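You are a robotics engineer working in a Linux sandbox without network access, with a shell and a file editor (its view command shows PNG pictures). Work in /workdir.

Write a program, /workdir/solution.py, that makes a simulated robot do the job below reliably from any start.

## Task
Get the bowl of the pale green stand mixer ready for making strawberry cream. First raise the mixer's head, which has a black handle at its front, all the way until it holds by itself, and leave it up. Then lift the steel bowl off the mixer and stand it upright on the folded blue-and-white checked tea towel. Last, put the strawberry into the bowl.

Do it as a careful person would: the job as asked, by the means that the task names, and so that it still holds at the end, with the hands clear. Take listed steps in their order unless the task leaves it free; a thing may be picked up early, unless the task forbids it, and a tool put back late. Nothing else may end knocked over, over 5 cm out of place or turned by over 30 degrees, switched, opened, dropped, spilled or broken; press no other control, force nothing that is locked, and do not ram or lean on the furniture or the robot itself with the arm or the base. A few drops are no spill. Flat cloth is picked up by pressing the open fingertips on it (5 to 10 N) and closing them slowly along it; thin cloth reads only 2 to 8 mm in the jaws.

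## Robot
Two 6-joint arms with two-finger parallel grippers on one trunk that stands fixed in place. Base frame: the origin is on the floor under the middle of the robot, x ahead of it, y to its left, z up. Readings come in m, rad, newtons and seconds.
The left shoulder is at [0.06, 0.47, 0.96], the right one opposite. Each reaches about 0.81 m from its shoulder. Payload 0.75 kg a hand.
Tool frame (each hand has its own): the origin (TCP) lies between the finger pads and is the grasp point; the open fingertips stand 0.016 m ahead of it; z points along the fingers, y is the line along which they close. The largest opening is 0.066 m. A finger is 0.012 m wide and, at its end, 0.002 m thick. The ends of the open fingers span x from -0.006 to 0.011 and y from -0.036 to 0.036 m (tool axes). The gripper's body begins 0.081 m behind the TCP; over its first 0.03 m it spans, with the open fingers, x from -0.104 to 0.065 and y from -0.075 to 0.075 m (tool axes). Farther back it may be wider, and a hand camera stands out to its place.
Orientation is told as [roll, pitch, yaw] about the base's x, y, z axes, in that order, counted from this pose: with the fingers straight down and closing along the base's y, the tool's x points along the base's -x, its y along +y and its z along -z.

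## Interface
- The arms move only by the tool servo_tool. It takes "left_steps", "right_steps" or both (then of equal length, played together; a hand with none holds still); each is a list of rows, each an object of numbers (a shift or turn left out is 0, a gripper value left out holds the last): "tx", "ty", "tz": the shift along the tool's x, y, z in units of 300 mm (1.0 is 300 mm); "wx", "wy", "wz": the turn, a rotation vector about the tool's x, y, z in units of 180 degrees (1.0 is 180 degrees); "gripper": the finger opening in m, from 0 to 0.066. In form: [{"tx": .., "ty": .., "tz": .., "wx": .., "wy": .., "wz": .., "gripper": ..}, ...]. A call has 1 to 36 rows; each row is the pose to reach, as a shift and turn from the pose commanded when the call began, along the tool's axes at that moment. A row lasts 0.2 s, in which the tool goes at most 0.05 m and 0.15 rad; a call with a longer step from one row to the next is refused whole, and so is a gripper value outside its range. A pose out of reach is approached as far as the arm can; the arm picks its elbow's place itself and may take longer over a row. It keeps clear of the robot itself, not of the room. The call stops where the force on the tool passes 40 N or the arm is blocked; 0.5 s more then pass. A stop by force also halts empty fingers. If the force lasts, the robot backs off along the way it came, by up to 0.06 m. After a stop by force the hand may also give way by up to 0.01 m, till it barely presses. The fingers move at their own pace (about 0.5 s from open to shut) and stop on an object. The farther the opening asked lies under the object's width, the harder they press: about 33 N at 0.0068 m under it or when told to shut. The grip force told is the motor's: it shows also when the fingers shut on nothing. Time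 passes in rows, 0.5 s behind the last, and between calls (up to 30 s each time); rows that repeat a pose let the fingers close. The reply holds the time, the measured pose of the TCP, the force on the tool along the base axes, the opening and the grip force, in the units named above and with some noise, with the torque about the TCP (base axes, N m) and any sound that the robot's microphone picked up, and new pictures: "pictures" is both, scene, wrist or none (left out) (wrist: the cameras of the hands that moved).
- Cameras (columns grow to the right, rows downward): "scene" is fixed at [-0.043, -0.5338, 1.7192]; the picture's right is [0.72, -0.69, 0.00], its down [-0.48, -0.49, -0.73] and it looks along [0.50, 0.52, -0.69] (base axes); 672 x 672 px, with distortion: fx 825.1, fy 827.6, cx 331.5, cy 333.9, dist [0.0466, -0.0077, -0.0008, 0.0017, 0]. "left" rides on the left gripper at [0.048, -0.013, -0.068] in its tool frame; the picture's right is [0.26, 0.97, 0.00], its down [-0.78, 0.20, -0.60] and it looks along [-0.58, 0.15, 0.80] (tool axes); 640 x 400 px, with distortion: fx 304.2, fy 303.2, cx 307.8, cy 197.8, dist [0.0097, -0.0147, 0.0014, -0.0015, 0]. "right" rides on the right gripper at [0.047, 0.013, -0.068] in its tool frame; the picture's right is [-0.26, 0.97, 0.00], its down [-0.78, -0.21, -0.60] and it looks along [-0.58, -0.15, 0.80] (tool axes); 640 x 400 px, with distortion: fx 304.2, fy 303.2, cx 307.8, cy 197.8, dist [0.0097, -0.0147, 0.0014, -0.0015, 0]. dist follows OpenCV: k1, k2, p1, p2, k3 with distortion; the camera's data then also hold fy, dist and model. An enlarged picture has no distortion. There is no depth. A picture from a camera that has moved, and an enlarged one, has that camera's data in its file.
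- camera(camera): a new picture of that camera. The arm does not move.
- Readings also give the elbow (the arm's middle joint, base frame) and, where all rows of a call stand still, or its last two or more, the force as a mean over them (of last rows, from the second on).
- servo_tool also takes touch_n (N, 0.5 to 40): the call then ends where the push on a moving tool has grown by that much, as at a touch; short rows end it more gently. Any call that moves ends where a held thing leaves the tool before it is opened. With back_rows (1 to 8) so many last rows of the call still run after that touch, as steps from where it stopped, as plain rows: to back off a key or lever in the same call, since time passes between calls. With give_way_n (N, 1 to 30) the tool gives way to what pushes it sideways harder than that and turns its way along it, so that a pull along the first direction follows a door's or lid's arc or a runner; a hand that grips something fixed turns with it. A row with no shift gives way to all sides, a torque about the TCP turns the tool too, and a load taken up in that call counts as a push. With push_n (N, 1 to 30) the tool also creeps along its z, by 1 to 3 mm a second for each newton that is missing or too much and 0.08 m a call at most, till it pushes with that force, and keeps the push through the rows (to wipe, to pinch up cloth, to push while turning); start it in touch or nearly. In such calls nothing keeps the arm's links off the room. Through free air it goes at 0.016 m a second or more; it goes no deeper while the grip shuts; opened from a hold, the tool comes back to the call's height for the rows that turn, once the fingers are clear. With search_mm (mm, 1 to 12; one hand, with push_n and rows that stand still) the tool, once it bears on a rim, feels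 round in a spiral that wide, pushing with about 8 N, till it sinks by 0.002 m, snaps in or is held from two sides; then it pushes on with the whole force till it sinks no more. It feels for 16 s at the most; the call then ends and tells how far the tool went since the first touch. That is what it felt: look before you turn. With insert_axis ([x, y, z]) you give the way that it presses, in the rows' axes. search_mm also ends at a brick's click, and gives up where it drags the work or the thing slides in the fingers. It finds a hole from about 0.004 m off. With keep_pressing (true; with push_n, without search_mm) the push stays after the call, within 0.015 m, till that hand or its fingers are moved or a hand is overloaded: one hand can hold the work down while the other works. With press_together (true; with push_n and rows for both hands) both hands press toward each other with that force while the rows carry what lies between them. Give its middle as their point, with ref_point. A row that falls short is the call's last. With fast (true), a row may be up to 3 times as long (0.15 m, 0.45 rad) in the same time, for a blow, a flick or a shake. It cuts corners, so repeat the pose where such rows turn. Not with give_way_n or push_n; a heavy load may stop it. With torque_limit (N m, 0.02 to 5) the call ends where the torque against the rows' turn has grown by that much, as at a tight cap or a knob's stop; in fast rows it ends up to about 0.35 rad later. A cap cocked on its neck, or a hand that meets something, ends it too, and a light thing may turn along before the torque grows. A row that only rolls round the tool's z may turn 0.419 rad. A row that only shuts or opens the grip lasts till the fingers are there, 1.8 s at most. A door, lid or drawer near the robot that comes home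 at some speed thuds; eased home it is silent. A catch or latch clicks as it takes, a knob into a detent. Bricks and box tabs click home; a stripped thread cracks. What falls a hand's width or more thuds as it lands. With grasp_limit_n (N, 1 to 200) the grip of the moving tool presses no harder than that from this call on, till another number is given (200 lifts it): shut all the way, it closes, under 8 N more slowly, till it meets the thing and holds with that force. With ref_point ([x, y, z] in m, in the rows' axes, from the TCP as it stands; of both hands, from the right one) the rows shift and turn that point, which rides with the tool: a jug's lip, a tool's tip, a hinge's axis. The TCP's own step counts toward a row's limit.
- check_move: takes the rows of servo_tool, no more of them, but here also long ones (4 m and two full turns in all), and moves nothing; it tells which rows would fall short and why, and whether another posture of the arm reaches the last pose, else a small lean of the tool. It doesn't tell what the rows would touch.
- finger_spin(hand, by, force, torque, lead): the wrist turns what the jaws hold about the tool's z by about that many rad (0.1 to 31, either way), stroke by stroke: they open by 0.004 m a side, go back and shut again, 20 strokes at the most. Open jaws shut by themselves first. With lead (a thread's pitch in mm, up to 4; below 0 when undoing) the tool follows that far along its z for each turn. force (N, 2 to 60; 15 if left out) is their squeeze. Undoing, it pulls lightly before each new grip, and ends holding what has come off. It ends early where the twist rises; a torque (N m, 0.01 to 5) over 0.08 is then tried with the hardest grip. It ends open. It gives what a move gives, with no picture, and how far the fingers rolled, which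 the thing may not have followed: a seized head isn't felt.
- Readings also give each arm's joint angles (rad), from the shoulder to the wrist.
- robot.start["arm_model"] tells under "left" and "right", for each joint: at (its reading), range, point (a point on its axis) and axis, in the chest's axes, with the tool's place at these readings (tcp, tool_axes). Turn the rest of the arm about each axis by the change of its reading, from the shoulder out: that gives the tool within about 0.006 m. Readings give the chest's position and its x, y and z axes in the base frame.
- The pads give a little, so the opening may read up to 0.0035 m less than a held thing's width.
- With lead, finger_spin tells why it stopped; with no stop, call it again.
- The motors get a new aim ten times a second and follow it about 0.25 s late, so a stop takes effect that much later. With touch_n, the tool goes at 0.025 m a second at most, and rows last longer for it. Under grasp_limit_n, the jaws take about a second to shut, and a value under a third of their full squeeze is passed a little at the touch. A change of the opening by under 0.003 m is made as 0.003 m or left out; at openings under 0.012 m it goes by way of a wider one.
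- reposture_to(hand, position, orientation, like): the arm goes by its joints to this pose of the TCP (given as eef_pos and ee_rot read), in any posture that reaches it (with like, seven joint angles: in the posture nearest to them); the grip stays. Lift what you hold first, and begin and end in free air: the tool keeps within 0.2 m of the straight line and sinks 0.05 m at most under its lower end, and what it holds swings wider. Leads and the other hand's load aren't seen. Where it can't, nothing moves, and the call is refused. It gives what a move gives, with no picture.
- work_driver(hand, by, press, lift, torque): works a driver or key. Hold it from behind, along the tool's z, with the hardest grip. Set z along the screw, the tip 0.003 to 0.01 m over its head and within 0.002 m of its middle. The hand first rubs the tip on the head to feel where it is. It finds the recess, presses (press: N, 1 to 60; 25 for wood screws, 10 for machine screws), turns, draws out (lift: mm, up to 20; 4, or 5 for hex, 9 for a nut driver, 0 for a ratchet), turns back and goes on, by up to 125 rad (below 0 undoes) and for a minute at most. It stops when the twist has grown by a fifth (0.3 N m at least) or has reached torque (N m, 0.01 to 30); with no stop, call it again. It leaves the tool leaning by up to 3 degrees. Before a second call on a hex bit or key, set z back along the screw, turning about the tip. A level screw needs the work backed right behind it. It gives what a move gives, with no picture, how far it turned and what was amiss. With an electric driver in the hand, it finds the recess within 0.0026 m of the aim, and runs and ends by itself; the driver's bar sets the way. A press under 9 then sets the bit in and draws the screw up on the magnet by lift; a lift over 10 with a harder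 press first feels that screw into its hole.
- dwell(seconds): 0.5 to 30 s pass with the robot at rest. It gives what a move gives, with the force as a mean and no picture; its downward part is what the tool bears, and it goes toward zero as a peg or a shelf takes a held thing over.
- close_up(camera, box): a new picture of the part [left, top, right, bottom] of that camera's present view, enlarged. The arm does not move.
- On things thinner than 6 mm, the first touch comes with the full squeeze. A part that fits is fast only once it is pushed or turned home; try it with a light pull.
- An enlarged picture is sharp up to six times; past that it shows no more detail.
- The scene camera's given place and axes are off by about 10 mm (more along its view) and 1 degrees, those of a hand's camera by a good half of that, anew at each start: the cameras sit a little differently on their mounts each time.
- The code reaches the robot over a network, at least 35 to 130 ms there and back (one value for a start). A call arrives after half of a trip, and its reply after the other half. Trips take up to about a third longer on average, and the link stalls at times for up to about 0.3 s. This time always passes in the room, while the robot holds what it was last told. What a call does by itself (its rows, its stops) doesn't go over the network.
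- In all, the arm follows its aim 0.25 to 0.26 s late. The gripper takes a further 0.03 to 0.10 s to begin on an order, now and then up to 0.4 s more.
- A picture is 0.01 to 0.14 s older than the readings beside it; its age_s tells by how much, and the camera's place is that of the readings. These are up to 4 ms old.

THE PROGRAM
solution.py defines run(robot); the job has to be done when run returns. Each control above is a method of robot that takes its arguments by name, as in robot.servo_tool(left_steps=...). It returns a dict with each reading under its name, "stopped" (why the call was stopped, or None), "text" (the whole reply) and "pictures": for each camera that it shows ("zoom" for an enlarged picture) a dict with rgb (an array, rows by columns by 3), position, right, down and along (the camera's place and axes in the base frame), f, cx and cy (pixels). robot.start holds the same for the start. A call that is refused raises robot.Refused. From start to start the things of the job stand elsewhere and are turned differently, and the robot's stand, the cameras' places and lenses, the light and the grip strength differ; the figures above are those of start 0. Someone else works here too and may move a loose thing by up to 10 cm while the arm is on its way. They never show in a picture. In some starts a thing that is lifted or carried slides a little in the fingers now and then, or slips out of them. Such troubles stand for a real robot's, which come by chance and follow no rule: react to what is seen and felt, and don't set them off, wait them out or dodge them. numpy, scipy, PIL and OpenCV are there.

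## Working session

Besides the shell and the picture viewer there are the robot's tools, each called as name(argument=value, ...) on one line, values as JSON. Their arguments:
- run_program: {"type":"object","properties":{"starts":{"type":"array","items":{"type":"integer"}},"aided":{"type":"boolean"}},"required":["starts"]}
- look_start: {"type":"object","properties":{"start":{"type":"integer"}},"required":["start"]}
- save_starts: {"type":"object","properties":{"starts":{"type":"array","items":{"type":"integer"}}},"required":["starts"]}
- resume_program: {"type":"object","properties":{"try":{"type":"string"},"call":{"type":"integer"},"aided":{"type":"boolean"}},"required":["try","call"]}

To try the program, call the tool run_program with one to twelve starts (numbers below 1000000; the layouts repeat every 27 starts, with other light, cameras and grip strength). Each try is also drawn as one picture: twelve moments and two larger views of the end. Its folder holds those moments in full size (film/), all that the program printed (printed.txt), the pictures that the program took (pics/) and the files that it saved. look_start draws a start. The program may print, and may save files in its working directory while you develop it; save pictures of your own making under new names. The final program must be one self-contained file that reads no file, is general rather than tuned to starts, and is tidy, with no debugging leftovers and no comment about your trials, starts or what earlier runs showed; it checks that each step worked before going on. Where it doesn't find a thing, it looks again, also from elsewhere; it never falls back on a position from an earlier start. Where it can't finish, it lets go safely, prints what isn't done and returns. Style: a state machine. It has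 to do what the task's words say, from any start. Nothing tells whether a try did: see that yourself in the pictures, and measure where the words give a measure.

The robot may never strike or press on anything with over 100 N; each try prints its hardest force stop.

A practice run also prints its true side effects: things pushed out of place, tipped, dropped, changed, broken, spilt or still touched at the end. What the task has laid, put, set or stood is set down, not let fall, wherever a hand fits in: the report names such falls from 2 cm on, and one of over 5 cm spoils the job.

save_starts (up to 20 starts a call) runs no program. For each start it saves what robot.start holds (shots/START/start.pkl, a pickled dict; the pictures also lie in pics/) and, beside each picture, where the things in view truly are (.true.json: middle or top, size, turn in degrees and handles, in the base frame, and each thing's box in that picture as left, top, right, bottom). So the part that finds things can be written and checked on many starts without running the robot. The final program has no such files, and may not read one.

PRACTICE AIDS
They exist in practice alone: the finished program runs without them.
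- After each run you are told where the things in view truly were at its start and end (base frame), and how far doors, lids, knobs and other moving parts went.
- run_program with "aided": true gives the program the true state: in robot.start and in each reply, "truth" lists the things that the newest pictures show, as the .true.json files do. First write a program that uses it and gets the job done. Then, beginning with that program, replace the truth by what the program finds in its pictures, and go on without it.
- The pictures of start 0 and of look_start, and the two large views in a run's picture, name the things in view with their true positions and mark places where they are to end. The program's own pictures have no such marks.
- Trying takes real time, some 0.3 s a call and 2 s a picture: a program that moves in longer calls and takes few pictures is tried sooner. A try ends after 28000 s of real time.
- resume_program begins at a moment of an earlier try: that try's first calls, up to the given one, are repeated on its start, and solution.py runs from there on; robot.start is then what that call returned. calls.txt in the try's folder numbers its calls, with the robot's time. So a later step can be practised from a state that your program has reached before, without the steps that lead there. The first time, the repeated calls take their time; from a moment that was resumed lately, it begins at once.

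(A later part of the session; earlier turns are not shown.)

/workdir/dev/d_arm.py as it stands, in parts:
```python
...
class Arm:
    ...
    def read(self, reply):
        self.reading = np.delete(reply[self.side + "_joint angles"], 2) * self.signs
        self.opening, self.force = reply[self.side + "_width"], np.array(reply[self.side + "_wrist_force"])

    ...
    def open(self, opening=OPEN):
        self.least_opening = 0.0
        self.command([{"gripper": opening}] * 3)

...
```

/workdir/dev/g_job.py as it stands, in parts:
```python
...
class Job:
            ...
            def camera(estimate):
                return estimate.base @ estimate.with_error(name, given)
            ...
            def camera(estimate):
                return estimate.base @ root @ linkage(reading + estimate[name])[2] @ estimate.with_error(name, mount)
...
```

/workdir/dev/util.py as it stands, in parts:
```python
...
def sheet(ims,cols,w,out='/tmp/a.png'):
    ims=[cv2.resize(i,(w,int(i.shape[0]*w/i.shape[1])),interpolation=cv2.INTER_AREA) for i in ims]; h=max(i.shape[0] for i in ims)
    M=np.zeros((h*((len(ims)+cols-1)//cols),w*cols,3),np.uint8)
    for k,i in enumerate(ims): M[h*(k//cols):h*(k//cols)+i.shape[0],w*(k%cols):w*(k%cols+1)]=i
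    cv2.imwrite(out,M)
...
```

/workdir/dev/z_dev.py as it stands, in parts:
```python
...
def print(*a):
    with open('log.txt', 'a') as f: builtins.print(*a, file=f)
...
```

```bash
cd /workdir/dev; cat f_plan.py
```

```text
# ---------------------------------------------------------------- planning

FULL_STRETCH = 0.595
LEVER = 0.06
BOWL_LIFT, RIM_EXIT, UNDER_FINGERTIPS, RELEASE_HEIGHT = 0.025, 0.08, 0.005, 0.028
FINGER_SPLAY, WALL_SLOPE = 5.5 * DEG, 3 * DEG
JOINT_COST = np.array([2, 2, 1.5, 0.7, 0.7, 0.4])


def between(a, b, pitch=0.012):
    """Poses on the straight way from a to b, without a."""
    step = gap(a, b)
    count = int(max(norm(step[:3]), 0.2 * norm(step[3:])) / pitch) + 1
    return [nudged(a, step * (k + 1) / count) for k in range(count)]


def along(tools, pitch=0.012):
    return [tools[0]] + [tool for a, b in zip(tools, tools[1:]) for tool in between(a, b, pitch)]


def backed(tool, distance):
    return shifted(tool, -distance * tool[:3, 2])


def overreach(arm, tool):
    """How far a pose lies beyond the arm's reach; negative within it."""
    return norm(backed(tool, HAND_LENGTH)[:3, 3] - arm.root[:3, 3]) - FULL_STRETCH


def within_reach(arm, tool):
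    outward = unit(backed(tool, HAND_LENGTH)[:3, 3] - arm.root[:3, 3])
    return shifted(tool, -max(overreach(arm, tool), 0) * outward)


def travel(a, b):
    return np.abs(a - b) @ JOINT_COST


def awkwardness(path):
    """A cost for postures near the end of a joint's range or with a straight wrist."""
    spare = np.delete(np.minimum(path - JOINT_LOW, JOINT_HIGH - path), 2, axis=1).min()
    return 0.03 * max(0.15 - spare, 0) + 0.02 * max(0.3 - np.abs(path)[:, 4].min(), 0)


def tightness(room):
    """A cost for carrying the bowl with little room."""
    return max(0.022 - room, 0) + 0.1 * (room < 0.005)


def leaning(bearing, tilt):
    """The hand pointing down, tilted toward a bearing, and closing level."""
    return tool_axes(heading(bearing) * np.sin(tilt) - UP * np.cos(tilt), heading(bearing + np.pi / 2))


def berry_holds():
    """The hand's orientations for picking the strawberry up, closing nearly level."""
    options = [leaning(bearing * DEG, tilt * DEG) @ about_z((flip + roll) * DEG) for bearing, tilt, flip, roll
               in itertools.product(range(0, 360, 15), (0, 15, 30, 40, 50), (0, 180), (0, -20, 20, -40, 40))
               if tilt or not (flip or roll)]
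    return [axes for axes in options if abs(axes[2, 1]) < 0.27]


def at_berry(berry, axes):
    """The hand's pose round the strawberry, low enough to hold it below its taper."""
    lowest = (fingers(2 * BERRY_RADIUS) @ axes[2]).min()
    return pose(berry + UP * (UNDER_FINGERTIPS - BERRY_HEIGHT / 2 - lowest), axes)


def round_berry(tool, goal, tolerance):
    """Whether a hand is near enough to its pose round the strawberry; to be lower does no harm."""
    miss = (tool - goal)[:3, 3]
    return norm(miss * FLAT) < tolerance + 0.002 and miss[2] < tolerance


def room_in_bowl(points):
    """How far points, given in the bowl's frame, lie inside its wall or above its rim."""
    radius, z = norm(points[..., :2], axis=-1), points[..., 2]
    walls = [((radius - r) * dz - (z - height) * dr) / np.hypot(dr, dz)
             for (r, height), (dr, dz) in zip(BOWL_WALL, np.diff(BOWL_WALL, axis=0))]
    return np.where(z < 0, np.min(walls, 0), np.hypot(np.maximum(BOWL_RADIUS - radius, 0), z))


def way_up(tool):
    """The way on which a hand leaves the strawberry's place, on the table or in the bowl."""
    higher = shifted(tool, 0.05 * UP)
    return [tool, higher, backed(higher, 0.1)]


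def raising_direction(point):
    return unit(np.cross(point, [0, 1, 0]))


class HandleGrip:
    """A hold on the head's handle: on its bar from the front, or on its corner from the side."""

    opening, touching = 0.024, {"handle": False}

    def __init__(self, arm, side, first, last, flip):
        self.arm, self.side, self.first, self.last, self.flip = arm, side, first, last, flip
        bar, corner = (0.311, 0.008 * np.sign(arm.root[1, 3]), 0.056), (0.299, 0.029 * side, 0.056)
        self.point = self.home = np.array(corner if side else bar)

    def go_on_from(self, angle):
        """Counts from where the hand is now, but does not let a hold on the corner creep off it."""
        self.point = about_y(angle) @ self.arm.tool[:3, 3]
        if self.side:
            self.point = self.home + np.clip(self.point - self.home, [-0.003, -0.003, -1], [0.003, 0.003, 1])

    def tool(self, angle, lever=0.0):
        """The hand's pose at that angle of the head; lever tips its fingers toward the way the handle goes."""
        head = about_y(-angle)
        point = head @ self.point
        slant = self.first + (self.last - self.first) * angle / HEAD_TRAVEL
        if self.side:
            axes = head @ tool_axes([-np.sin(slant), -self.side * np.cos(slant), 0], self.flip * UP)
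        else:
            pointing = unit((point - self.arm.root[:3, 3]) * FLAT) * np.cos(slant) + UP * np.sin(slant)
            axes = tool_axes(pointing, self.flip * np.cross(pointing, [0, 1, 0]))
        return pose(point, turn(lever * np.cross(axes[:, 2], raising_direction(point))) @ axes)

    def arc(self, start, end, lever=0.0):
        angles = np.linspace(start, end, int(abs(end - start) / (2.5 * DEG)) + 2)
        return [within_reach(self.arm, self.tool(angle, lever)) for angle in angles]

    def ways_out(self, world):
        self.point = about_y(world.angle) @ self.arm.tool[:3, 3]
        tool = self.tool(world.angle)
        return [[tool, backed(tool, 0.04), shifted(backed(tool, 0.09), 0.02 * UP)]]


class RimGrip:
    """A pinch on the bowl's wall at a bearing, the hand tilted along the rim, its inner finger a chord of the wall."""

    opening, touching = 0.036, {"bowl": False}
    DEPTH, CHORD = 0.048, 0.009

    def __init__(self, arm, bearing, tilt, flip):
        self.arm, self.bearing, self.tilt, self.flip = arm, bearing, tilt, flip
        self.lean = 0.0
        self.in_bowl = self.approach(0.0, 0.27 * abs(tilt) - 4 * DEG)

    def approach(self, back, lean):
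        """A pose in the bowl's frame on the way to the pinch: drawn back and leaning outward."""
        radial = heading(self.bearing)
        tangent = np.cross(UP, radial)
        upward = UP * np.cos(WALL_SLOPE + lean) + radial * np.sin(WALL_SLOPE + lean)
        normal = np.cross(tangent, upward)
        on_wall = upward * np.cos(self.tilt) + tangent * np.sin(self.tilt)
        pointing = -on_wall * np.cos(FINGER_SPLAY) - normal * np.sin(FINGER_SPLAY)
        crossing = (BOWL_RADIUS - 0.002) * radial + tangent * self.CHORD * np.sin(self.tilt)
        tip = crossing - on_wall * (self.DEPTH - back)
        return pose(tip - 0.016 * pointing, tool_axes(pointing, self.flip * normal))

    def tool(self, bowl):
        """The hand's pose that holds the bowl so; it leans outward by as much as the bowl sags in the pinch."""
        return bowl @ self.in_bowl

    def bowl(self):
        """Where the held bowl is."""
        return self.arm.tool @ inv(self.in_bowl)

    def way_in(self, bowl, more_lean=0.0):
        return [bowl @ self.approach(self.DEPTH + above, share * (self.lean + more_lean))
                for above, share in ((0.07, 1), (0.02, 1), (-0.015, 0.5), (-self.DEPTH, 0))]

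    def ways_out(self, world):
        tool = self.arm.tool
        bowl = tool @ inv(self.approach(0.0, 0.0))
        back, *leaning_out = (self.way_in(bowl, more * DEG)[::-1] for more in (0, 15, 30))
        return [back, [tool, shifted(tool, RIM_EXIT * UP)], *leaning_out]


class BerryGrip:
    """A light hold on the strawberry, the pose in which it is to be put down and a posture above that."""

    opening, touching = 0.046, {"berry": False, "foot": False, "table": False}

    def __init__(self, arm, axes, goal, above):
        self.arm, self.axes, self.goal, self.above = arm, axes, goal, above

    def tool(self, berry):
        return at_berry(berry, self.axes)

    def ways_out(self, world):
        tool, higher, top = way_up(self.arm.tool)
        return [[tool, higher, top], [tool, higher, backed(tool, 0.1)]]


class Planner:
    def __init__(self, world, arms):
        self.world, self.arms = world, arms
        self.chance = np.random.default_rng(0)
        self.variety = 0.0

    def whim(self):
        """A random cost, so that a grip that keeps failing is not chosen every time."""
        return self.variety * self.chance.random() if self.variety else 0.0

    def other(self, arm):
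        return next(other for other in self.arms.values() if other is not arm)

    def hand_room(self, tool, opening=OPEN, world=None, **touching):
        """The hand's least distance from the things; the fingers may touch what is named as False."""
        world = world or self.world
        tips = placed(tool, fingers(opening).reshape(-1, 3))
        return min(world.clearance(placed(tool, HAND_BODY)).min(), world.clearance(tips, **touching).min(),
                   world.beater.distance(placed(tool, FINE_HAND_BODY)).min())

    def room(self, arm, q, opening=OPEN, world=None, **touching):
        """The same for the whole arm, which also keeps off the parked other arm and the robot's stand."""
        tool, line = arm.parts(q)
        other = self.other(arm)
        other_tool, other_line = other.parts(other.parked)
        mine = np.vstack([line, placed(tool, HAND_BODY[::7]), tool[:3, 3]])
        theirs = np.vstack([other_line, placed(other_tool, HAND_BODY[::7]), other_tool[:3, 3]])
        apart = norm(mine[:, None] - theirs, axis=2).min() - 2 * LINK_RADIUS
        off_stand = min(arm.off_stand(line[4:]) - 0.02, arm.off_stand(placed(tool, HAND_BODY)))
        links = (world or self.world).clearance(line).min() - LINK_RADIUS
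        return min(self.hand_room(tool, opening, world, **touching), links, apart, off_stand)

    def route(self, arm, goal, margin=0.04):
        """Joint angles that lead to the goal through free air, or None."""
        start = arm.joints
        ends = [(q, self.room(arm, q, arm.opening)) for q in (start, goal)]

        def free(a, b):
            steps = np.linspace(a, b, int(travel(a, b) / 0.12) + 3)[1:-1]
            for q in self.chance.permutation(steps):
                needed = min(margin, *[room - 0.004 + 0.03 * travel(q, end) for end, room in ends])
                if self.room(arm, q, arm.opening) < needed:
                    return False
            return True

        if free(start, goal):
            return [goal]
        stray = np.array([0.3, 0.35, 0.35, 0.4, 0.5, 0.4])
        ways = [[start + (goal - start) * share + self.chance.normal(size=6) * stray * self.chance.uniform(0.2, 1.5)
                 for share in shares] for shares in [(0.5,), (0.2,), (0.8,), (0.1, 0.9), (0, 1)] * 150]
        ways = [way + [goal] for way in ways if in_range(way)]
        for way in sorted(ways, key=lambda way: sum(map(travel, [start] + way, way))):
            if all(self.room(arm, q, arm.opening) > margin for q in way[:-1]) and all(map(free, [start] + way, way)):
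                return way
        return None

    def way_out(self, grip):
        """The roomiest way on which a hand can draw back from where it gripped; the first one of equally good ones."""
        def worth(way):
            path = grip.arm.trace(along(way, 0.03)[1:], grip.arm.joints, eased=True)
            return min(0.015, *[self.room(grip.arm, q, grip.opening, **grip.touching) for q in path]) if path else -1

        return max(grip.ways_out(self.world), key=worth)

    def viewpoints(self, arm, target, distance, margin):
        """Joint angles from which the hand's camera has the target between the fingers, the nearest first."""
        ray = unit([0, -0.25, 1])
        sight = tool_axes(ray, np.array([0.0, 1, 0]))
        options = []
        slopes = (70, 85) if self.world.bowl_hull.distance(target) < -0.01 else (35, 50, 65, 80)
        for bearing, slope, roll in itertools.product(range(0, 360, 20), slopes, range(0, 360, 30)):
            outward = heading(bearing * DEG) * np.cos(slope * DEG) + UP * np.sin(slope * DEG)
            axes = tool_axes(-outward, heading(bearing * DEG + np.pi / 2)) @ about_z(roll * DEG) @ sight.T
            options += arm.postures(pose(target + distance * outward, axes) @ inv(arm.mount))
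        for q in sorted(options, key=lambda q: travel(q, arm.joints) + 3 * max(0.4 - abs(q[4]), 0)):
            if self.room(arm, q) > margin:
                yield q

    def handle_grip(self):
        """The best hold for raising the head from where it is, with the posture to start from."""
        worlds = [copy.copy(self.world) for _ in range(4)]
        for world, angle in zip(worlds, np.linspace(self.world.angle, HEAD_TRAVEL, 4)):
            world.set_head(angle)
        styles = [(0, first, last) for first in (-30, -15, 0) for last in range(-30, 25, 5) if last >= first]
        styles += [(side, slant, slant) for side in (1, -1) for slant in (0, 5, 10, 15, 20)]
        best = (-np.inf, None, None)
        for arm, (side, first, last), flip in itertools.product(self.arms.values(), styles, (1, -1)):
            grip = HandleGrip(arm, side, first * DEG, last * DEG, flip)
            tools = [grip.tool(world.angle) for world in worlds]
            beyond = max(overreach(arm, tool) for tool in tools)
            if beyond > 0.035 or (not side and max(abs(tool[1, 2]) for tool in tools) > 0.6):
                continue
            room = min(self.hand_room(tools[0], 0.04, handle=False),
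                       *[self.hand_room(tool, 0.02, world, handle=False) for tool, world in zip(tools, worlds)])
            for q in arm.postures(backed(tools[0], 0.09)):
                path = arm.trace(tools[:1] + grip.arc(self.world.angle, HEAD_TRAVEL), q)
                if path is not None:
                    score = (min(room, 0.012) - 0.15 * max(beyond + 0.08, 0) - 0.004 * abs(side)
                             - 0.0005 * (travel(arm.joints, q) + sum(map(travel, path, path[1:]))))
                    best = max(best, (score, grip, q), key=lambda option: option[0])
        if best[1] is None:
            raise Trouble("no hand reaches the head's handle")
        return best[1:]

    def bowl_ways(self, goal):
        """Ways for the bowl to above a goal: direct or round column and beater, lifted straight or slanting."""
        ends = (self.world.bowl, goal)
        level = max(self.world.level_under(bowl[:3, 3], 0.075) for bowl in along(ends, 0.03))
        first, last = (pose(bowl[:3, 3] * FLAT + UP * (level + BOWL_HEIGHT + BOWL_LIFT), bowl[:3, :3]) for bowl in ends)
        for corners in ((), ((0.2, 0.8),), ((-0.2, 0.05), (-0.2, 0.5), (0.3, 0.9))):
            turns = [nudged(first, gap(first, last) * [x, y, 0, y, y, y]) for x, y in corners]
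            way = along([first, *turns, last], 0.03)
            yield 0.0, way
            if len(way) > 5:
                yield 0.003, way[1:]

    def bowl_goals(self, grip, turns):
        """For each turn of the bowl, how badly a grip stands it on the towel, and where."""
        spot = self.world.towel[:3, 3] + UP * (TOWEL_HEIGHT + BOWL_HEIGHT)
        for yaw in turns * DEG:
            goal = pose(spot, about_z(azimuth(self.world.bowl[:3, 0]) + yaw))
            tool = grip.tool(goal)
            beyond = overreach(grip.arm, tool)
            short = max(beyond + 0.015, 0)
            yield (short + 0.15 * max(beyond + 0.07, 0) + 0.004 * abs(yaw),
                   shifted(goal, short * unit((grip.arm.root[:3, 3] - tool[:3, 3]) * FLAT)))

    def carrying(self, grip, goal, q, limit=np.inf):
        """The cheapest way to carry the bowl to a goal from a posture at its rim, after its cost; or None."""
        arm, best = grip.arm, (limit, None)
        emptied, body = self.world.with_bowl(shifted(goal, UP)), np.vstack([BOWL[:60], BOWL_HANDLE])
        for cost, way in self.bowl_ways(goal):
            tools = [grip.tool(bowl) for bowl in way + [goal, shifted(goal, RIM_EXIT * UP)]]
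            path = arm.trace([within_reach(arm, tool) for tool in tools], q)
            if not path:
                continue
            shoulder_rise = q[1] - min(posture[1] for posture in path[:-1])
            cost += 0.1 * shoulder_rise + awkwardness([q] + path) + 0.001 * sum(map(travel, [q] + path, path))
            swept = np.vstack([placed(bowl, body) for bowl in way[1:]])
            room = emptied.clearance(swept, foot=False, table=False).min() if cost < best[0] else 0
            if room > 0 and cost + tightness(room) < best[0]:
                room = min(room, *[self.room(arm, posture, 0.01, emptied) for posture in [(q + path[0]) / 2] + path])
                best = cheapest([best, (cost + tightness(room), way)])
        return best

    def rim_entry(self, grip):
        """Sets the lean with which the hand best gets to its pinch; gives the room on that way."""
        options = []
        for grip.lean in np.array([0, 15, 30]) * DEG:
            way = along(grip.way_in(self.world.bowl), 0.025)
            room = min(self.hand_room(tool, grip.opening, bowl=False) for tool in way)
            options.append((min(room, 0.015) - 0.006 * grip.lean, room, grip.lean))
        _, room, grip.lean = max(options)
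        return room

    def rim_grip(self):
        """The best pinch for taking the bowl to the towel: the grip, the posture to start from and the bowl's goal."""
        bowl, options = self.world.bowl, []
        bearings, tilts, turns = range(0, 360, 15), range(-50, 51, 10), np.arange(-90, 91, 15)
        for arm, bearing, tilt, flip in itertools.product(self.arms.values(), bearings, tilts, (1, -1)):
            grip = RimGrip(arm, bearing * DEG, tilt * DEG, flip)
            tool = bowl @ grip.approach(0.0, 0.0)
            beyond = overreach(arm, tool)
            if abs(bearing - 90) > 35 + 40 * norm(bowl[:2, 2]) and beyond < -0.012 and arm.postures(tool):
                room = self.hand_room(tool, grip.opening, bowl=False)
                strain = 0.6 * max(beyond + 0.09, 0) + 0.015 * grip.tilt ** 2 + max(0.015 - room, 0) + self.whim()
                if room > 0.005:
                    options += [(strain + cost, grip, goal) for cost, goal in self.bowl_goals(grip, turns)]
        best, entries = (np.inf, None, None, None), {}
        for cost, grip, goal in by_cost(options)[:1500]:
            if cost + 0.008 > best[0]:
                break
            if grip not in entries:
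                entries[grip] = self.rim_entry(grip)
            way = grip.way_in(bowl)
            for q in grip.arm.postures(way[0]) if entries[grip] > 0.005 else ():
                path = grip.arm.trace(way, q)
                if path is not None and self.room(grip.arm, q) > 0.015:
                    total = (cost + max(0.012 - entries[grip], 0) + 0.001 * travel(grip.arm.joints, q)
                             + awkwardness(path))
                    rest, onward = self.carrying(grip, goal, path[-1], best[0] - total)
                    if onward:
                        best = (total + rest, grip, q, goal)
        if best[1] is None:
            raise Trouble("no hand can take the bowl to the towel")
        return best[1:]

    def berry_picks(self, arm, berry, holds):
        """Poses of the hand round the strawberry at a place on the table: each one's cost, and a posture before it."""
        hand = np.vstack([HAND_BODY, *fingers(OPEN)])
        for axes in holds:
            tool = at_berry(berry, axes)
            way = [backed(tool, 0.1), backed(tool, 0.05)] + way_up(tool)[:2]
            beyond = max(overreach(arm, place) for place in way)
            starts = arm.postures(way[0]) if beyond < -0.005 else []
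            if not starts:
                continue
            points = np.maximum(np.vstack([placed(place, hand) for place in way]), [-np.inf, -np.inf, TABLE + 0.012])
            room = min(self.world.clearance(points, berry=False, table=False).min(), arm.off_stand(points) - 0.015,
                       2 * (placed(tool, HAND_BODY)[:, 2].min() - TABLE) - 0.005)
            cost = (0.3 * max(beyond + 0.09, 0) + 0.015 * np.arccos(np.clip(-axes[2, 2], -1, 1)) ** 2
                    + 0.1 * abs(axes[2, 1]) + max(0.035 - room, 0) + 3 * max(0.01 - room, 0))
            for q in starts if room > 0.002 else ():
                path = arm.trace(way, q)
                if path and self.room(arm, q) > 0.015:
                    yield cost + 0.002 * travel(arm.joints, q) + awkwardness(path) + self.whim(), tool, q

    def berry_drops(self, arm):
        """Poses that hold the strawberry just over the bowl's floor: each one's cost, and a posture above it."""
        shifts = lattice((-0.048, 0.048), (-0.048, 0.048), (0, 0), 0.008)
        shifts = shifts[norm(shifts, axis=1) < 0.049] + UP * (RELEASE_HEIGHT - BOWL_DEPTH)
        tips = fingers(BerryGrip.opening).reshape(-1, 3)

        def room_at(axes, places):
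            body, fingertips = (room_in_bowl(part @ axes.T + places[:, None]).min(1) for part in (FINE_HAND_BODY, tips))
            return np.minimum(body, fingertips + 0.008)

        outward = azimuth(self.world.bowl[:3, 3] - arm.root[:3, 3])
        leans = [(0, 0)] + list(itertools.product(range(-60, 61, 30), (10, 17, 24, 31, 38)))
        for (bearing, tilt), roll in itertools.product(np.array(leans) * DEG, np.arange(0, 360, 30) * DEG):
            axes = leaning(outward + bearing, tilt) @ about_z(roll)
            shift = shifts[(np.minimum(room_at(axes, shifts), 0.02) - 0.03 * norm(shifts[:, :2], axis=1)).argmax()]
            room = room_at(axes, np.array([place[:3, 3] for place in along(way_up(pose(shift, axes)), 0.02)])).min()
            way = way_up(pose(self.world.bowl[:3, 3] + shift, axes))[::-1]
            beyond = max(overreach(arm, place) for place in way)
            for q in arm.postures(way[0]) if beyond < -0.005 and room > 0.005 else ():
                path = arm.trace(along(way, 0.04), q)
                if path and self.room(arm, q, 0.03) > 0.02:
                    strain = 0.1 * max(beyond + 0.07, 0) + awkwardness(path) + self.whim()
                    yield strain + 2 * (0.02 - min(room, 0.02)), way[-1], q

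    def berry_relays(self, arm, picks):
        """Pairs of a pick and a like pose at a free place, near towel and mixer, where the other hand can take over."""
        marks = np.array([self.world.berry, self.world.towel[:3, 3], HANDLE[3]])
        xs, ys, _ = np.column_stack([marks.min(0), marks.max(0)])
        level_holds = [axes for axes in berry_holds() if abs(axes[2, 1]) < 0.01]
        picks = by_cost(picks)[:25]
        for spot in lattice(xs, ys, [TABLE + BERRY_HEIGHT / 2] * 2, 0.03):
            if self.world.level_under(spot, 0.045) == TABLE and self.world.bowl_hull.distance(spot) > 0.05:
                onward = cheapest(self.berry_picks(self.other(arm), spot, level_holds))
                for pick in picks if onward else ():
                    for cost, tool, q in self.berry_picks(arm, spot, [pick[1][:3, :3]]):
                        yield pick, (0.1 + cost + onward[0], shifted(tool, UP * 0.003), q)

    def berry_grip(self):
        """The best hold on the strawberry, bound for the bowl or for the other hand, and the posture to start from."""
        picks = {arm: list(self.berry_picks(arm, self.world.berry, berry_holds())) for arm in self.arms.values()}
        drops = {arm: list(self.berry_drops(arm)) for arm in self.arms.values()}
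        options = []
        for arm, other in itertools.permutations(self.arms.values()):
            pairs = itertools.product(by_cost(picks[arm])[:100], drops[arm])
            if picks[arm] and drops[other] and not (drops[arm] or picks[other]):
                pairs = self.berry_relays(arm, picks[arm])
            options += [(pick_cost + drop_cost + 0.002 * travel(q, above), arm, tool, q, goal, above)
                        for (pick_cost, tool, q), (drop_cost, goal, above) in pairs]
        if not options:
            raise Trouble("no hand can take the strawberry to the bowl")
        _, arm, tool, q, goal, above = cheapest(options)
        return BerryGrip(arm, tool[:3, :3], goal, above), q
```

```bash
cd /workdir/dev; cat z_dev.py; cat build.sh; cat util.py; ls ../runs/065_start228 ../runs/065_start228/pics | head -90 | tr '\n' ' '
```

```text
# ================= dev only
import pickle, base64, time as _time, traceback
np.set_printoptions(suppress=True, linewidth=220)
RESUME = None
import builtins
def print(*a):
    with open('log.txt', 'a') as f: builtins.print(*a, file=f)
class Spy:
    def __init__(s, robot): s.r = robot; s.start = robot.start; s.Refused = robot.Refused; s.n = 0; s.truth = {}; s.note(robot.start); s.job = None
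    def note(s, r):
        for t in r.get('truth') or []: s.truth[t['name']] = t
    def __getattr__(s, name):
        def call(**kw):
            r = getattr(s.r, name)(**kw); s.n += 1; s.note(r); s.last = r
            if name == 'reposture_to': print('* skip_to', r['stopped'])
            if name == 'servo_tool':
                k = 'left' if 'left_steps' in kw else 'right'
                ex = [l.replace('the force on the tool passed its limit at 40 N (the readings are from after the stop)', 'FORCE').replace('; the commanded pose is now the measured one', '').replace(' (left hand)', '').replace(' (right hand)', '')[:150] for l in r['text'].split('\n') if l and not l.startswith(('t:', 'left_', 'right_', 'chest', 'right joints', 'left joints', 'stops so'))]
                s.line = f"   #{s.n} t={r['t']:.0f} {k[0]} rows={len(kw[k+'_steps'])} F={r[k+'_wrist_force']} w={r[k+'_width']} g={r[k+'_grasp_force']}" + (f' {ex}' if ex else '')
            return r
        return call
_command = Arm.command
def command(self, rows, **o):
    try: r = _command(self, rows, **o)
    except Trouble: print(getattr(self.robot, 'line', '')); raise
    print(self.robot.line, 'p', (self.tool[:3, 3]*1e3).round().astype(int), 'q', self.joints.round(2)); return r
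def torques(arm, r):
    q = arm.reading; T = linkage(q)[2]
    J = np.column_stack([gap(T, linkage(q + d)[2]) for d in np.eye(6)*1e-5])*1e5
    return -J.T @ np.r_[r[arm.side + '_wrist_force'], r[arm.side + '_moment']]
_follow = Arm.follow
VERBOSE = False
def follow(self, aims, pace, floor=None):
    ok = _follow(self, aims, pace, floor)
    if VERBOSE: print('      lead', ((self.aim - self.reading)*1e3).round().astype(int))
    return ok
Arm.follow = follow
Arm.command = command
LAST = [None]; STOP_AT = None
_efit = Estimate.fit
def efit(s, *a):
    r = _efit(s, *a); LAST[0] = r[0]; return r
Estimate.fit = efit
def traced(name, fmt):
    f = globals()[name]
    def g(*a):
        r = f(*a); print('*', name, None if r is None else fmt(r)); return r
    globals()[name] = g
mm = lambda v: (np.asarray(v)*1e3).round().astype(int)
traced('find_head', lambda a: round(a/DEG, 1)); traced('find_towel', lambda t: (mm(t[:2, 3]), round(azimuth(t[:3, 0])/DEG))); traced('find_berry', mm)
for _n in ('fit_bowl', 'find_fallen_bowl'): traced(_n, lambda b: f'mid {mm(placed(b, [0, 0, -.075]))} foot {mm(placed(b, [0, 0, -.15]))} tilt {np.arccos(min(b[2, 2], 1))/DEG:.1f}')
_rg = Planner.rim_grip
def rg(s):
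    g, q, goal = _rg(s); print('* rim_grip', g.arm.side, round(g.bearing/DEG), round(g.tilt/DEG), g.flip, round(g.lean/DEG), mm(goal[:3, 3]), round(azimuth(goal[:3, 0])/DEG)); return g, q, goal
Planner.rim_grip = rg
_bg = Planner.berry_grip
def bg(s):
    g, q = _bg(s); print('* berry_grip', g.arm.side, 'tilt', round(np.arccos(-g.axes[2, 2])/DEG), 'goal', mm(g.goal[:3, 3]), round(np.arccos(-g.goal[2, 2])/DEG), q.round(1), g.above.round(1)); return g, q
Planner.berry_grip = bg
_sh = World.set_head
class DevJob(Job):
    def push_handle(s, *a):
        r = Job.push_handle(s, *a); print('from', round(s.world.angle/DEG, 1)); return r
    def true_mixer(s):
        T = s.robot.truth
        if 'stand mixer head' not in T: return None
        H = T['stand mixer head']; return pose(H['pivot'], about_z(azimuth(np.cross(UP, H['axis']))))
    def draw(s, picture, view, outl, tag=''):
        im = (255*(picture['rgb'][..., ::-1]/255.)**.75).astype(np.uint8).copy()
        im[view.hidden > 0] = im[view.hidden > 0]*0.85+[30, 0, 0]
        for name, (cue, rows) in outl.items():
            if len(rows):
                for p in view.project(rows[view.shows(rows[:, 0]), 0]): cv2.circle(im, tuple((p*8).astype(int)), 9, {'green': (0, 0, 255), 'dark': (0, 255, 255), 'any': (0, 255, 0), 'blue': (255, 0, 255)}[cue], -1, cv2.LINE_AA, 3)
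        cv2.putText(im, f'{s.robot.n} {tag}', (4, 16), 0, 0.6, (0, 255, 255), 2); cv2.imwrite(f'fit_{s.robot.n:03d}.jpg', im)
    def picture(s, name):
        s.pic = Job.picture(s, name); return s.pic
    def look(s, name, things=LANDMARKS):
        before = {k: a.tool for k, a in s.arms.items()}
        view, ok = Job.look(s, name, things); f = LAST[0]; M = s.true_mixer()
        d = gap(before[name], s.arms[name].tool) if name != 'scene' else f.x
        print(f'  look#{s.robot.n}', name, ok, ' '.join(f'{k}:{f.found[k]}/{f.tried[k]}' for k in f.found), 'shift', (d[:3]*1e3).round(1), np.degrees(d[3:]).round(1), '|z|', norm(f.z).round(1), '' if M is None else 'mixer err '+str((gap(M, inv(s.estimate.base))*1e3).round()[[0, 1, 2, 5]]))
        s.draw(s.pic, f.view, f.outlines(f.view), name); return view, ok
    def true(s):
        T, M = s.robot.truth, s.true_mixer()
        if M is None: return ''
        out = f"head {T['stand mixer head']['now']}"
        if 'mixer bowl' in T:
            b = T['mixer bowl']; yaw = b['yaw']*DEG - azimuth(M[:3, 0]); c = placed(inv(M), b['centre']) - 0.0185*heading(yaw)
            out += f" bowl {(c*1e3).round().astype(int)} tilt {b['tilt']} yaw {(yaw/DEG - 90 + 180) % 360 - 180:.0f} foot {b['foot_top_z'][0]}"
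        for k in ('folded tea towel', 'hulled strawberry'):
            if k in T: out += f" {k.split()[-1]} {(placed(inv(M), T[k]['centre'])*1e3).round().astype(int)}"
        return out
    def move_bowl(s, way, tolerance):
        Job.move_bowl(s, way, tolerance); print('* moved', s.true(), 'nominal', (s.hold.bowl()[:3, 3]*1e3).round(), 'load', (s.hold.arm.load*1e3).round())
    def follow_berry(s, arm):
        b = arm.tool
        try: Job.follow_berry(s, arm)
        finally: print('* follow', mm(s.world.berry), 'shift', mm(gap(b, arm.tool)[:3]))
    def let_go(s):
        print('* let go', s.true()); Job.let_go(s)
    def dump(s, name):
        D = dict(est={k: getattr(s.estimate, k) for k in ('x', 'cover', 'mixer', 'base')}, world=(s.world.angle, s.world.bowl, s.world.towel, s.world.berry), truth=s.robot.truth, n=s.robot.n,
                 arms={k: {n: v for n, v in a.__dict__.items() if n not in ('robot', 'estimate')} for k, a in s.arms.items()},
                 job={k: v for k, v in s.__dict__.items() if isinstance(v, (int, float, str, bool, list, dict, set, np.ndarray)) and k not in ('arms', 'pic')})
        if isinstance(getattr(s, 'hold', None), (RimGrip, HandleGrip, BerryGrip)): D['hold'] = (type(s.hold).__name__, s.hold.arm.side, {k: v for k, v in s.hold.__dict__.items() if k != 'arm'})
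        pickle.dump(D, open(f'state_{s.robot.n:03d}_{name}.pkl', 'wb'))
def _wrap(name):
    def state(s):
        print(f'== {name} call {s.robot.n} cpu {_time.process_time():.0f}', s.true()); s.dump(name)
        if name == STOP_AT: return None
        return getattr(Job, name)(s)
    setattr(DevJob, name, state)
for _n in 'find_mixer check_head grasp_handle raise_head check_bowl grasp_bowl carry_bowl aim_bowl stand_bowl check_berry grasp_berry carry_berry release_berry recover finish report'.split(): _wrap(_n)
def restore(spy):
    D = pickle.loads(base64.b64decode(RESUME)); s = object.__new__(DevJob); s.robot = spy; s.estimate = Estimate(); s.estimate.__dict__.update(D['est']); s.world = World(); s.__dict__.update(D['job'])
    s.world.set_head(D['world'][0]); s.world.set_bowl(D['world'][1]); s.world.towel, s.world.berry = D['world'][2:]; s.arms = {}; spy.truth = {**D['truth'], **spy.truth}; spy.n = D['n']
    for k, v in D['arms'].items(): a = s.arms[k] = object.__new__(Arm); a.__dict__.update(v); a.robot, a.estimate = spy, s.estimate
    s.hold = None
    if 'done' not in D['job']: s.done = set(STEPS) - set(s.undone); s.tries = dict(head=1, bowl=0, berry=0)
    if 'hold' in D: s.hold = object.__new__(globals()[D['hold'][0]]); s.hold.__dict__.update(D['hold'][2]); s.hold.arm = s.arms[D['hold'][1]]
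    for a in s.arms.values():
        if not hasattr(a, 'straight'): a.straight = STRAIGHT_ELBOW; a.sag = a.sag - droop(a.reading)
        a.__dict__.setdefault('burden', None); a.__dict__.setdefault('overloaded', False); a.signs = np.array([-1, 1, 1, -1, 1, -1]) if a.side == 'left' else np.ones(6); a.__dict__.setdefault('least_opening', 0.0); a.__dict__.setdefault('oriented', a.side == D.get('hold', (0, 0))[1])
    [a.read(spy.start) for a in s.arms.values()]; s.planner = Planner(s.world, s.arms); return s
def run(robot):
    spy = Spy(robot); job = restore(spy) if RESUME else DevJob(spy)
    if RESUME: job.find_mixer = getattr(job, FIRST)
    try: job.run()
    except Exception: print(traceback.format_exc())
    job.dump('end')
#!/bin/bash
# build.sh [final] | build.sh dev [extra.py] [state.pkl first_state]
cd /workdir/dev
cat a_base.py b_shapes.py c_view.py d_arm.py e_world.py f_plan.py g_job.py > ../solution.py
if [ "$1" = dev ]; then cat z_dev.py >> ../solution.py; [ -n "$2" ] && [ "$2" != - ] && cat $2 >> ../solution.py
 if [ -n "$3" ]; then echo "RESUME='$(base64 -w0 $3)'; FIRST='$4'" >> ../solution.py; fi; fi
python -m py_compile ../solution.py
import json,pickle,glob,sys,time
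for f in ('a_base.py','b_shapes.py','c_view.py','d_arm.py','e_world.py','f_plan.py','g_job.py'): exec(compile(open('/workdir/dev/'+f).read(),f,'exec'))
np.set_printoptions(suppress=True,linewidth=200)
def pic(png):
    d=json.load(open(png[:-3]+'json')); d['rgb']=cv2.imread(png)[...,::-1].copy(); return d
def truth_of(s):
    T={x['name']:x for x in json.load(open(f'/workdir/shots/{s if s<40 else s%27}/pics/000_scene.true.json'))['things']}
    return T,pose(T['stand mixer head']['pivot'],about_z(np.radians(T['mixer bowl']['yaw']-90)))
def overlay(d,view,outl,extra=None):
    im=(255*(d['rgb'][...,::-1]/255.)**.75).astype(np.uint8).copy()
    im[view.hidden>0]=im[view.hidden>0]*0.7+[60,0,0]
    for name,(cue,rows) in outl.items():
        if len(rows):
            for p in view.project(rows[view.shows(rows[:,0]),0]): cv2.circle(im,tuple((p*8).astype(int)),9,{'green':(0,0,255),'dark':(0,255,255),'any':(0,255,0),'blue':(255,0,255),'red':(255,255,0)}[cue],-1,cv2.LINE_AA,3)
    if extra: cv2.putText(im,extra,(4,16),0,0.5,(0,255,255))
    return im
def sheet(ims,cols,w,out='/tmp/a.png'):
    ims=[cv2.resize(i,(w,int(i.shape[0]*w/i.shape[1])),interpolation=cv2.INTER_AREA) for i in ims]; h=max(i.shape[0] for i in ims)
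    M=np.zeros((h*((len(ims)+cols-1)//cols),w*cols,3),np.uint8)
    for k,i in enumerate(ims): M[h*(k//cols):h*(k//cols)+i.shape[0],w*(k%cols):w*(k%cols+1)]=i
    cv2.imwrite(out,M)
class Fake:
    class Refused(Exception): pass
    def __init__(s,n): s.start=pickle.load(open(f'/workdir/shots/{n}/start.pkl','rb'))
def load(run, state):
    D = pickle.load(open(sorted(glob.glob(f'/workdir/runs/{run}/state_*{state}.pkl'))[-1], 'rb')); s = object.__new__(Job); s.estimate = Estimate(); s.estimate.__dict__.update(D['est']); s.world = World(); s.__dict__.update(D['job'])
    s.world.set_head(D['world'][0]); s.world.set_bowl(D['world'][1]); s.world.towel, s.world.berry = D['world'][2:]; s.arms = {}; s.truth = D['truth']
    for k, v in D['arms'].items(): a = s.arms[k] = object.__new__(Arm); a.__dict__.update(v); a.estimate = s.estimate; a.straight = STRAIGHT_ELBOW
    if 'hold' in D: s.hold = object.__new__(globals()[D['hold'][0]]); s.hold.__dict__.update(D['hold'][2]); s.hold.arm = s.arms[D['hold'][1]]
    s.planner = Planner(s.world, s.arms); return s
../runs/065_start228: calls.txt film film.png pics printed.txt solution.py  ../runs/065_start228/pics: 000_left.json 000_left.png 000_right.json 000_right.png 000_scene.json 000_scene.png 003_right.json 003_right.png 006_right.json 006_right.png 008_right.json 008_right.png 041_scene.json 041_scene.png 042_scene.json 042_scene.png 043_scene.json 043_scene.png 046_right.json 046_right.png 062_scene.json 062_scene.png 086_scene.json 086_scene.png 087_scene.json 087_scene.png 088_scene.json 088_scene.png 097_left.json 097_left.png 100_left.json 100_left.png 103_left.json 103_left.png 104_left.json 104_left.png 105_scene.json 105_scene.png 106_scene.json 106_scene.png 107_scene.json 107_scene.png 111_right.json 111_right.png 112_right.json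 112_right.png 115_right.json 115_right.png 125_scene.json 125_scene.png 126_scene.json 126_scene.png 127_scene.json 127_scene.png 129_right.json 129_right.png 130_right.json 130_right.png 132_right.json 132_right.png 147_scene.json 147_scene.png 148_scene.json 148_scene.png 149_scene.json 149_scene.png 151_right.json 151_right.png 152_right.json 152_right.png 156_right.json 156_right.png 171_scene.json 171_scene.png 172_scene.json 172_scene.png 173_scene.json 173_scene.png 175_right.json 175_right.png 176_right.json 
```

```bash
cd /workdir/dev; python - <<'E'
exec(open('util.py').read())
R='/workdir/runs/065_start228/pics/'
ims=[cv2.imread(R+n+'.png') for n in ('111_right','112_right','115_right','151_right','152_right','156_right')]
sheet(ims,3,520)
E
cat > ../solution.py <<'E'
def run(robot):
    s = robot.start
    print({k: v for k, v in s.items() if k.startswith('right') or k == 'stopped'})
    print(s['text'][:900])
    robot.camera(camera='right'); r = robot.camera(camera='scene')
    print([t for t in r.get('truth') or [] if 'straw' in t['name']])
    robot.close_up(camera='scene', box=[200, 380, 440, 620])
E
```

```text
(no output)
```

View /tmp/a.png

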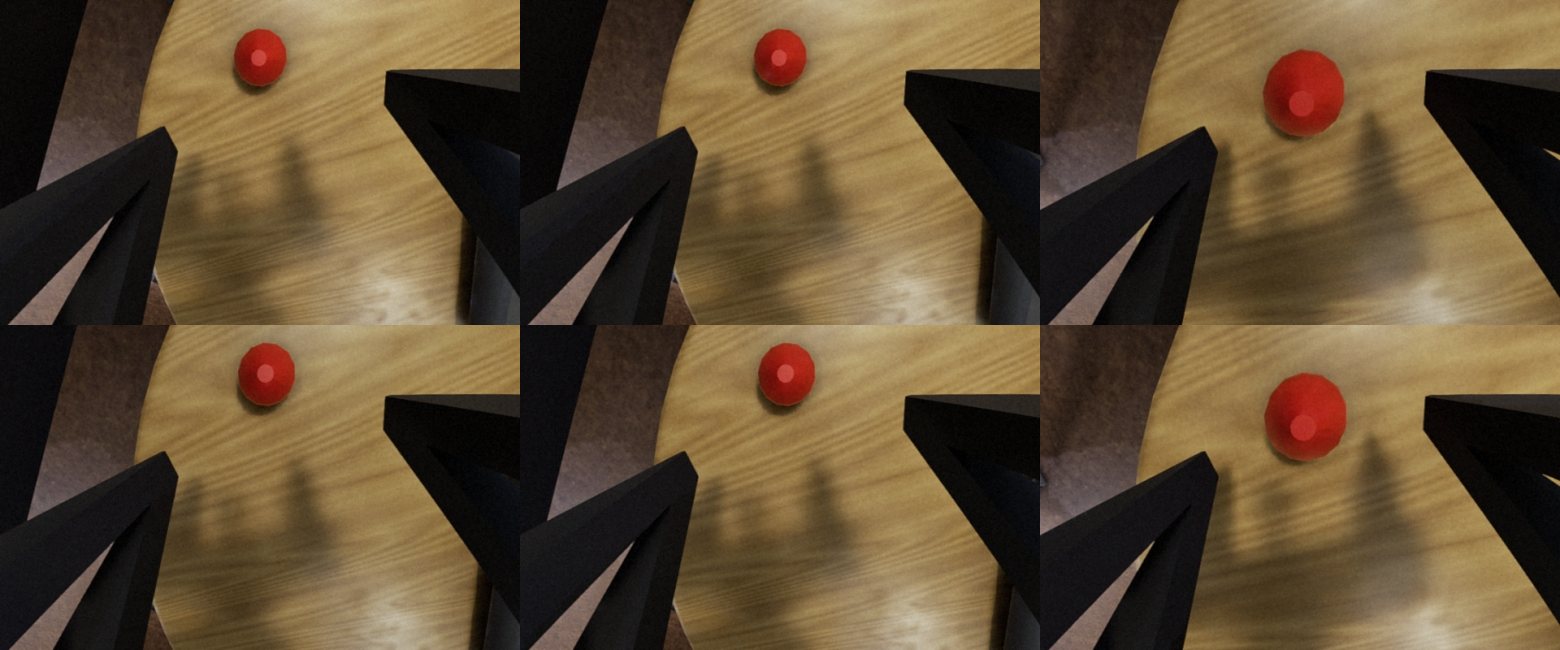

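resume_program(try="065_start228", call=159, aided=true)

```text
start 228: the program ran to its end; ended at 348 s after 3 calls; force stops 2, the hardest at 40 N; side effects: table is still touched; picture: runs/066_start228/film.png
truly, at the start (base frame, m): stand mixer head middle [0.637, -0.127, 1.036], turned to -0.0 degrees (shut 0.0, open 50.0); mixer bowl middle [0.593, -0.197, 0.866], turned -45.0 degrees; folded tea towel middle [0.509, 0.057, 0.758], turned -45.0 degrees; hulled strawberry middle [0.303, -0.169, 0.768], turned -16.0 degrees
truly, at the end (base frame, m): stand mixer head middle [0.697, -0.066, 1.112], turned to 49.8 degrees (shut 0.0, open 50.0); mixer bowl middle [0.536, 0.053, 0.842], turned -12.0 degrees; folded tea towel middle [0.509, 0.057, 0.758], turned -45.0 degrees; hulled strawberry middle [0.276, -0.213, 0.768], turned -15.0 degrees; dining chair middle [0.377, -0.242, 0.361], turned -88.0 degrees; stand mixer middle [0.629, -0.134, 0.862], turned -45.0 degrees; stand mixer beater middle [0.577, -0.187, 1.074], turned to 0.1 degrees (shut 0.0, open 180.0); dining table middle [0.706, -0.214, 0.375], turned -42.0 degrees
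truly, parts that move: stand mixer head turns from 0 (shut) to 50 (open) degrees: -0 at the start, -0 to 50 on the way, 49.8 at the end; stand mixer beater turns from 0 (shut) to 180 (open) degrees: 0 at the start, 0 to 0.1 on the way, 0.1 at the end
{'stopped': None, 'right_eef_pos': [0.28, -0.211, 0.767], 'right_ee_rot': [-0.009, 0.271, -0.544], 'right_wrist_force': [1.3, -5.0, 34.3], 'right_mean force': [1.55, -4.27, 34.18], 'right_moment': [-0.19, 0.14, 0.24], 'right_width': 0.0623, 'right_grasp_force': 4.9, 'right_joint angles': [0.719, 0.443, 0.0, 2.089, 0.384, 0.742, 0.96], 'right_elbow': [0.1969, -0.3501, 1.205], "right joints allow a turn about the tool's z of": [2.094, -4.014]}
t: 347.7
left_eef_pos: [0.2966, 0.4683, 1.1604]
left_ee_rot: [-0.004, 0.024, -0.002]
left_wrist_force: [0.5, -0.2, -0.1]
left_mean force: [0.13, 0.19, -0.11]
left_moment: [0.04, 0.02, -0.05]
left_width: 0.0661
left_grasp_force: 0.0
left_joint angles: [0.003, -0.335, 0.0, 1.576, 0.003, 1.925, 0.003]
left_elbow: [0.0181, 0.4699, 1.263]
right_eef_pos: [0.28, -0.211, 0.767]
right_ee_rot: [-0.009, 0.271, -0.544]
right_wrist_force: [1.3, -5.0, 34.3]
right_mean force: [1.55, -4.27, 34.18]
right_moment: [-0.19, 0.14, 0.24]
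right_width: 0.0623
right_grasp_force: 4.9
right_joint angles: [0.719, 0.443, 0.0, 2.089, 0.384, 0.742, 0.96]
right_elbow: [0.1969, -0.3501, 1.205]
right joints allow a turn about the tool's z of: [2.094, -4.014]
chest position: [-0.0003, 0.0002, 0.96]
chest axes: [[1.0, 0.0, 0.0003], [0.0, 1.0, -0.0001], [-0.0003, 0.0001, 1.0]]
stops so far: 2, the hardest at 40 N
[{'name': 'hulled strawberry', 'centre': [0.276, -0.213, 0.768], 'size': [0.034, 0.034, 0.036], 'yaw': -15.0, 'tilt': 0, 'foot_top_z': [0.75, 0.786]}]
```

```bash
cd /workdir/dev; ./build.sh; cmp ../solution.py final_v2.txt && echo restored; ls ../runs | tail -3; cat a_base.py
```

```text
restored
065_start234
065_start235
066_start228
"""Raises the stand mixer's head, stands its bowl on the tea towel and puts the strawberry into the bowl.

The things are found by fitting their outlines to the pictures; the same fits tell how far the joint readings
are off. Grips and ways are planned in the mixer's frame. The state machine that does the job is the class Job.
"""

import contextlib
import copy
import itertools

import cv2
import numpy as np
from scipy.optimize import least_squares
from scipy.spatial import ConvexHull
from scipy.spatial.transform import Rotation

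# ---------------------------------------------------------------- choosing


def first_found(results):
    return next((result for result in results if result is not None), None)


def by_cost(options):
    """Options sorted by their first item."""
    return sorted(options, key=lambda option: option[0])


def cheapest(options):
    """The option whose first item is least, or None."""
    return min(options, key=lambda option: option[0], default=None)


# ---------------------------------------------------------------- geometry

UP = np.array([0.0, 0.0, 1.0])
FLAT = np.array([1.0, 1.0, 0.0])
DEG = np.pi / 180
norm, inv = np.linalg.norm, np.linalg.inv


def unit(v):
    return np.asarray(v, float) / norm(v)


def turn(vector):
    """Rotation matrix of a rotation vector."""
    return cv2.Rodrigues(np.asarray(vector, float))[0]


def turn_vector(matrix):
    return cv2.Rodrigues(np.ascontiguousarray(matrix))[0].ravel()


def about_y(a):
    return np.array([[np.cos(a), 0, np.sin(a)], [0, 1, 0], [-np.sin(a), 0, np.cos(a)]])


def about_z(a):
    return np.array([[np.cos(a), -np.sin(a), 0], [np.sin(a), np.cos(a), 0], [0, 0, 1]])


def heading(a):
    return np.array([np.cos(a), np.sin(a), 0.0])


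def azimuth(v):
    return np.arctan2(v[1], v[0])


def tool_axes(pointing, closing):
    """Tool orientation with the fingers along `pointing`, closing as near `closing` as possible."""
    z = unit(pointing)
    y = unit(closing - z * (z @ closing))
    return np.column_stack([np.cross(y, z), y, z])


def pose(position=(0, 0, 0), axes=np.eye(3)):
    matrix = np.eye(4)
    matrix[:3, :3], matrix[:3, 3] = axes, position
    return matrix


def placed(matrix, points):
    return np.asarray(points) @ matrix[:3, :3].T + matrix[:3, 3]


def shifted(matrix, shift):
    return pose(matrix[:3, 3] + shift, matrix[:3, :3])


def nudged(matrix, x):
    """A pose shifted by x[:3] and turned by x[3:] about its own origin."""
    return pose(matrix[:3, 3] + x[:3], turn(x[3:]) @ matrix[:3, :3])


def gap(a, b):
    """The nudge that takes pose a to pose b."""
    return np.r_[b[:3, 3] - a[:3, 3], turn_vector(b[:3, :3] @ a[:3, :3].T)]


def mirrored(points):
    return np.vstack([points, np.array(points) * [1, -1, 1]])


def ring(radius, z, count=32):
    return np.array([heading(a) * radius + UP * z for a in np.arange(count) * 2 * np.pi / count])


def lattice(xs, ys, zs, pitch):
    ticks = [np.linspace(a, b, int(np.ceil((b - a) / pitch)) + 1) for a, b in (xs, ys, zs)]
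    return np.array(np.meshgrid(*ticks)).reshape(3, -1).T


class Solid:
    """The convex hull of some points."""

    def __init__(self, points):
        self.points = np.asarray(points, float)
        self.hull = ConvexHull(self.points)
        self.planes = np.unique(self.hull.equations.round(6), axis=0)

    def distance(self, points):
        """A lower bound of each point's distance; negative inside."""
        return (points @ self.planes[:, :3].T + self.planes[:, 3]).max(-1)

    def hides(self, eye, points, margin=0.0):
        """Whether the solid, grown by margin, lies between the eye and each point."""
        start = self.planes[:, :3] @ eye + self.planes[:, 3] - margin
        slope = (points - eye) @ self.planes[:, :3].T
        t = -start / np.where(np.abs(slope) < 1e-9, 1e-9, slope)
        enter = np.where(slope < 0, t, 0).max(1)
        leave = np.where(slope >= 0, t, 1).min(1)
        return enter < leave

    def outline(self, eye, pitch):
        """Points of the silhouette, with its direction and the outward normal at each."""
        faces = self.hull.equations
        seen = faces[:, :3] @ eye + faces[:, 3] > 0
        rows = []
        for face, corner in zip(*np.nonzero(seen[:, None] & ~seen[self.hull.neighbors])):
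            a, b = self.points[np.delete(self.hull.simplices[face], corner)]
            outward = faces[face, :3] + faces[self.hull.neighbors[face, corner], :3]
            count = max(1, round(norm(b - a) / pitch))
            rows += [(a + (b - a) * (k + 0.5) / count, unit(b - a), outward) for k in range(count)]
        return np.array(rows).reshape(-1, 3, 3)


def tube_outline(path, radius, eye, pitch):
    """Like Solid.outline, for a round rod bent along a path."""
    rows = []
    for a, b in zip(path[:-1], path[1:]):
        count = max(1, round(norm(b - a) / pitch))
        for k in range(count):
            middle = a + (b - a) * (k + 0.5) / count
            across = unit(np.cross(b - a, middle - eye))
            rows += [(middle + s * radius * across, unit(b - a), s * across) for s in (1, -1)]
    return np.array(rows)


def circle_outline(middle, radius):
    """Like Solid.outline, for a circle round the z axis of a pose."""
    outward = ring(1.0, 0.0, 90) @ middle[:3, :3].T
    return np.stack([middle[:3, 3] + radius * outward, np.cross(middle[:3, 2], outward), outward], 1)
```

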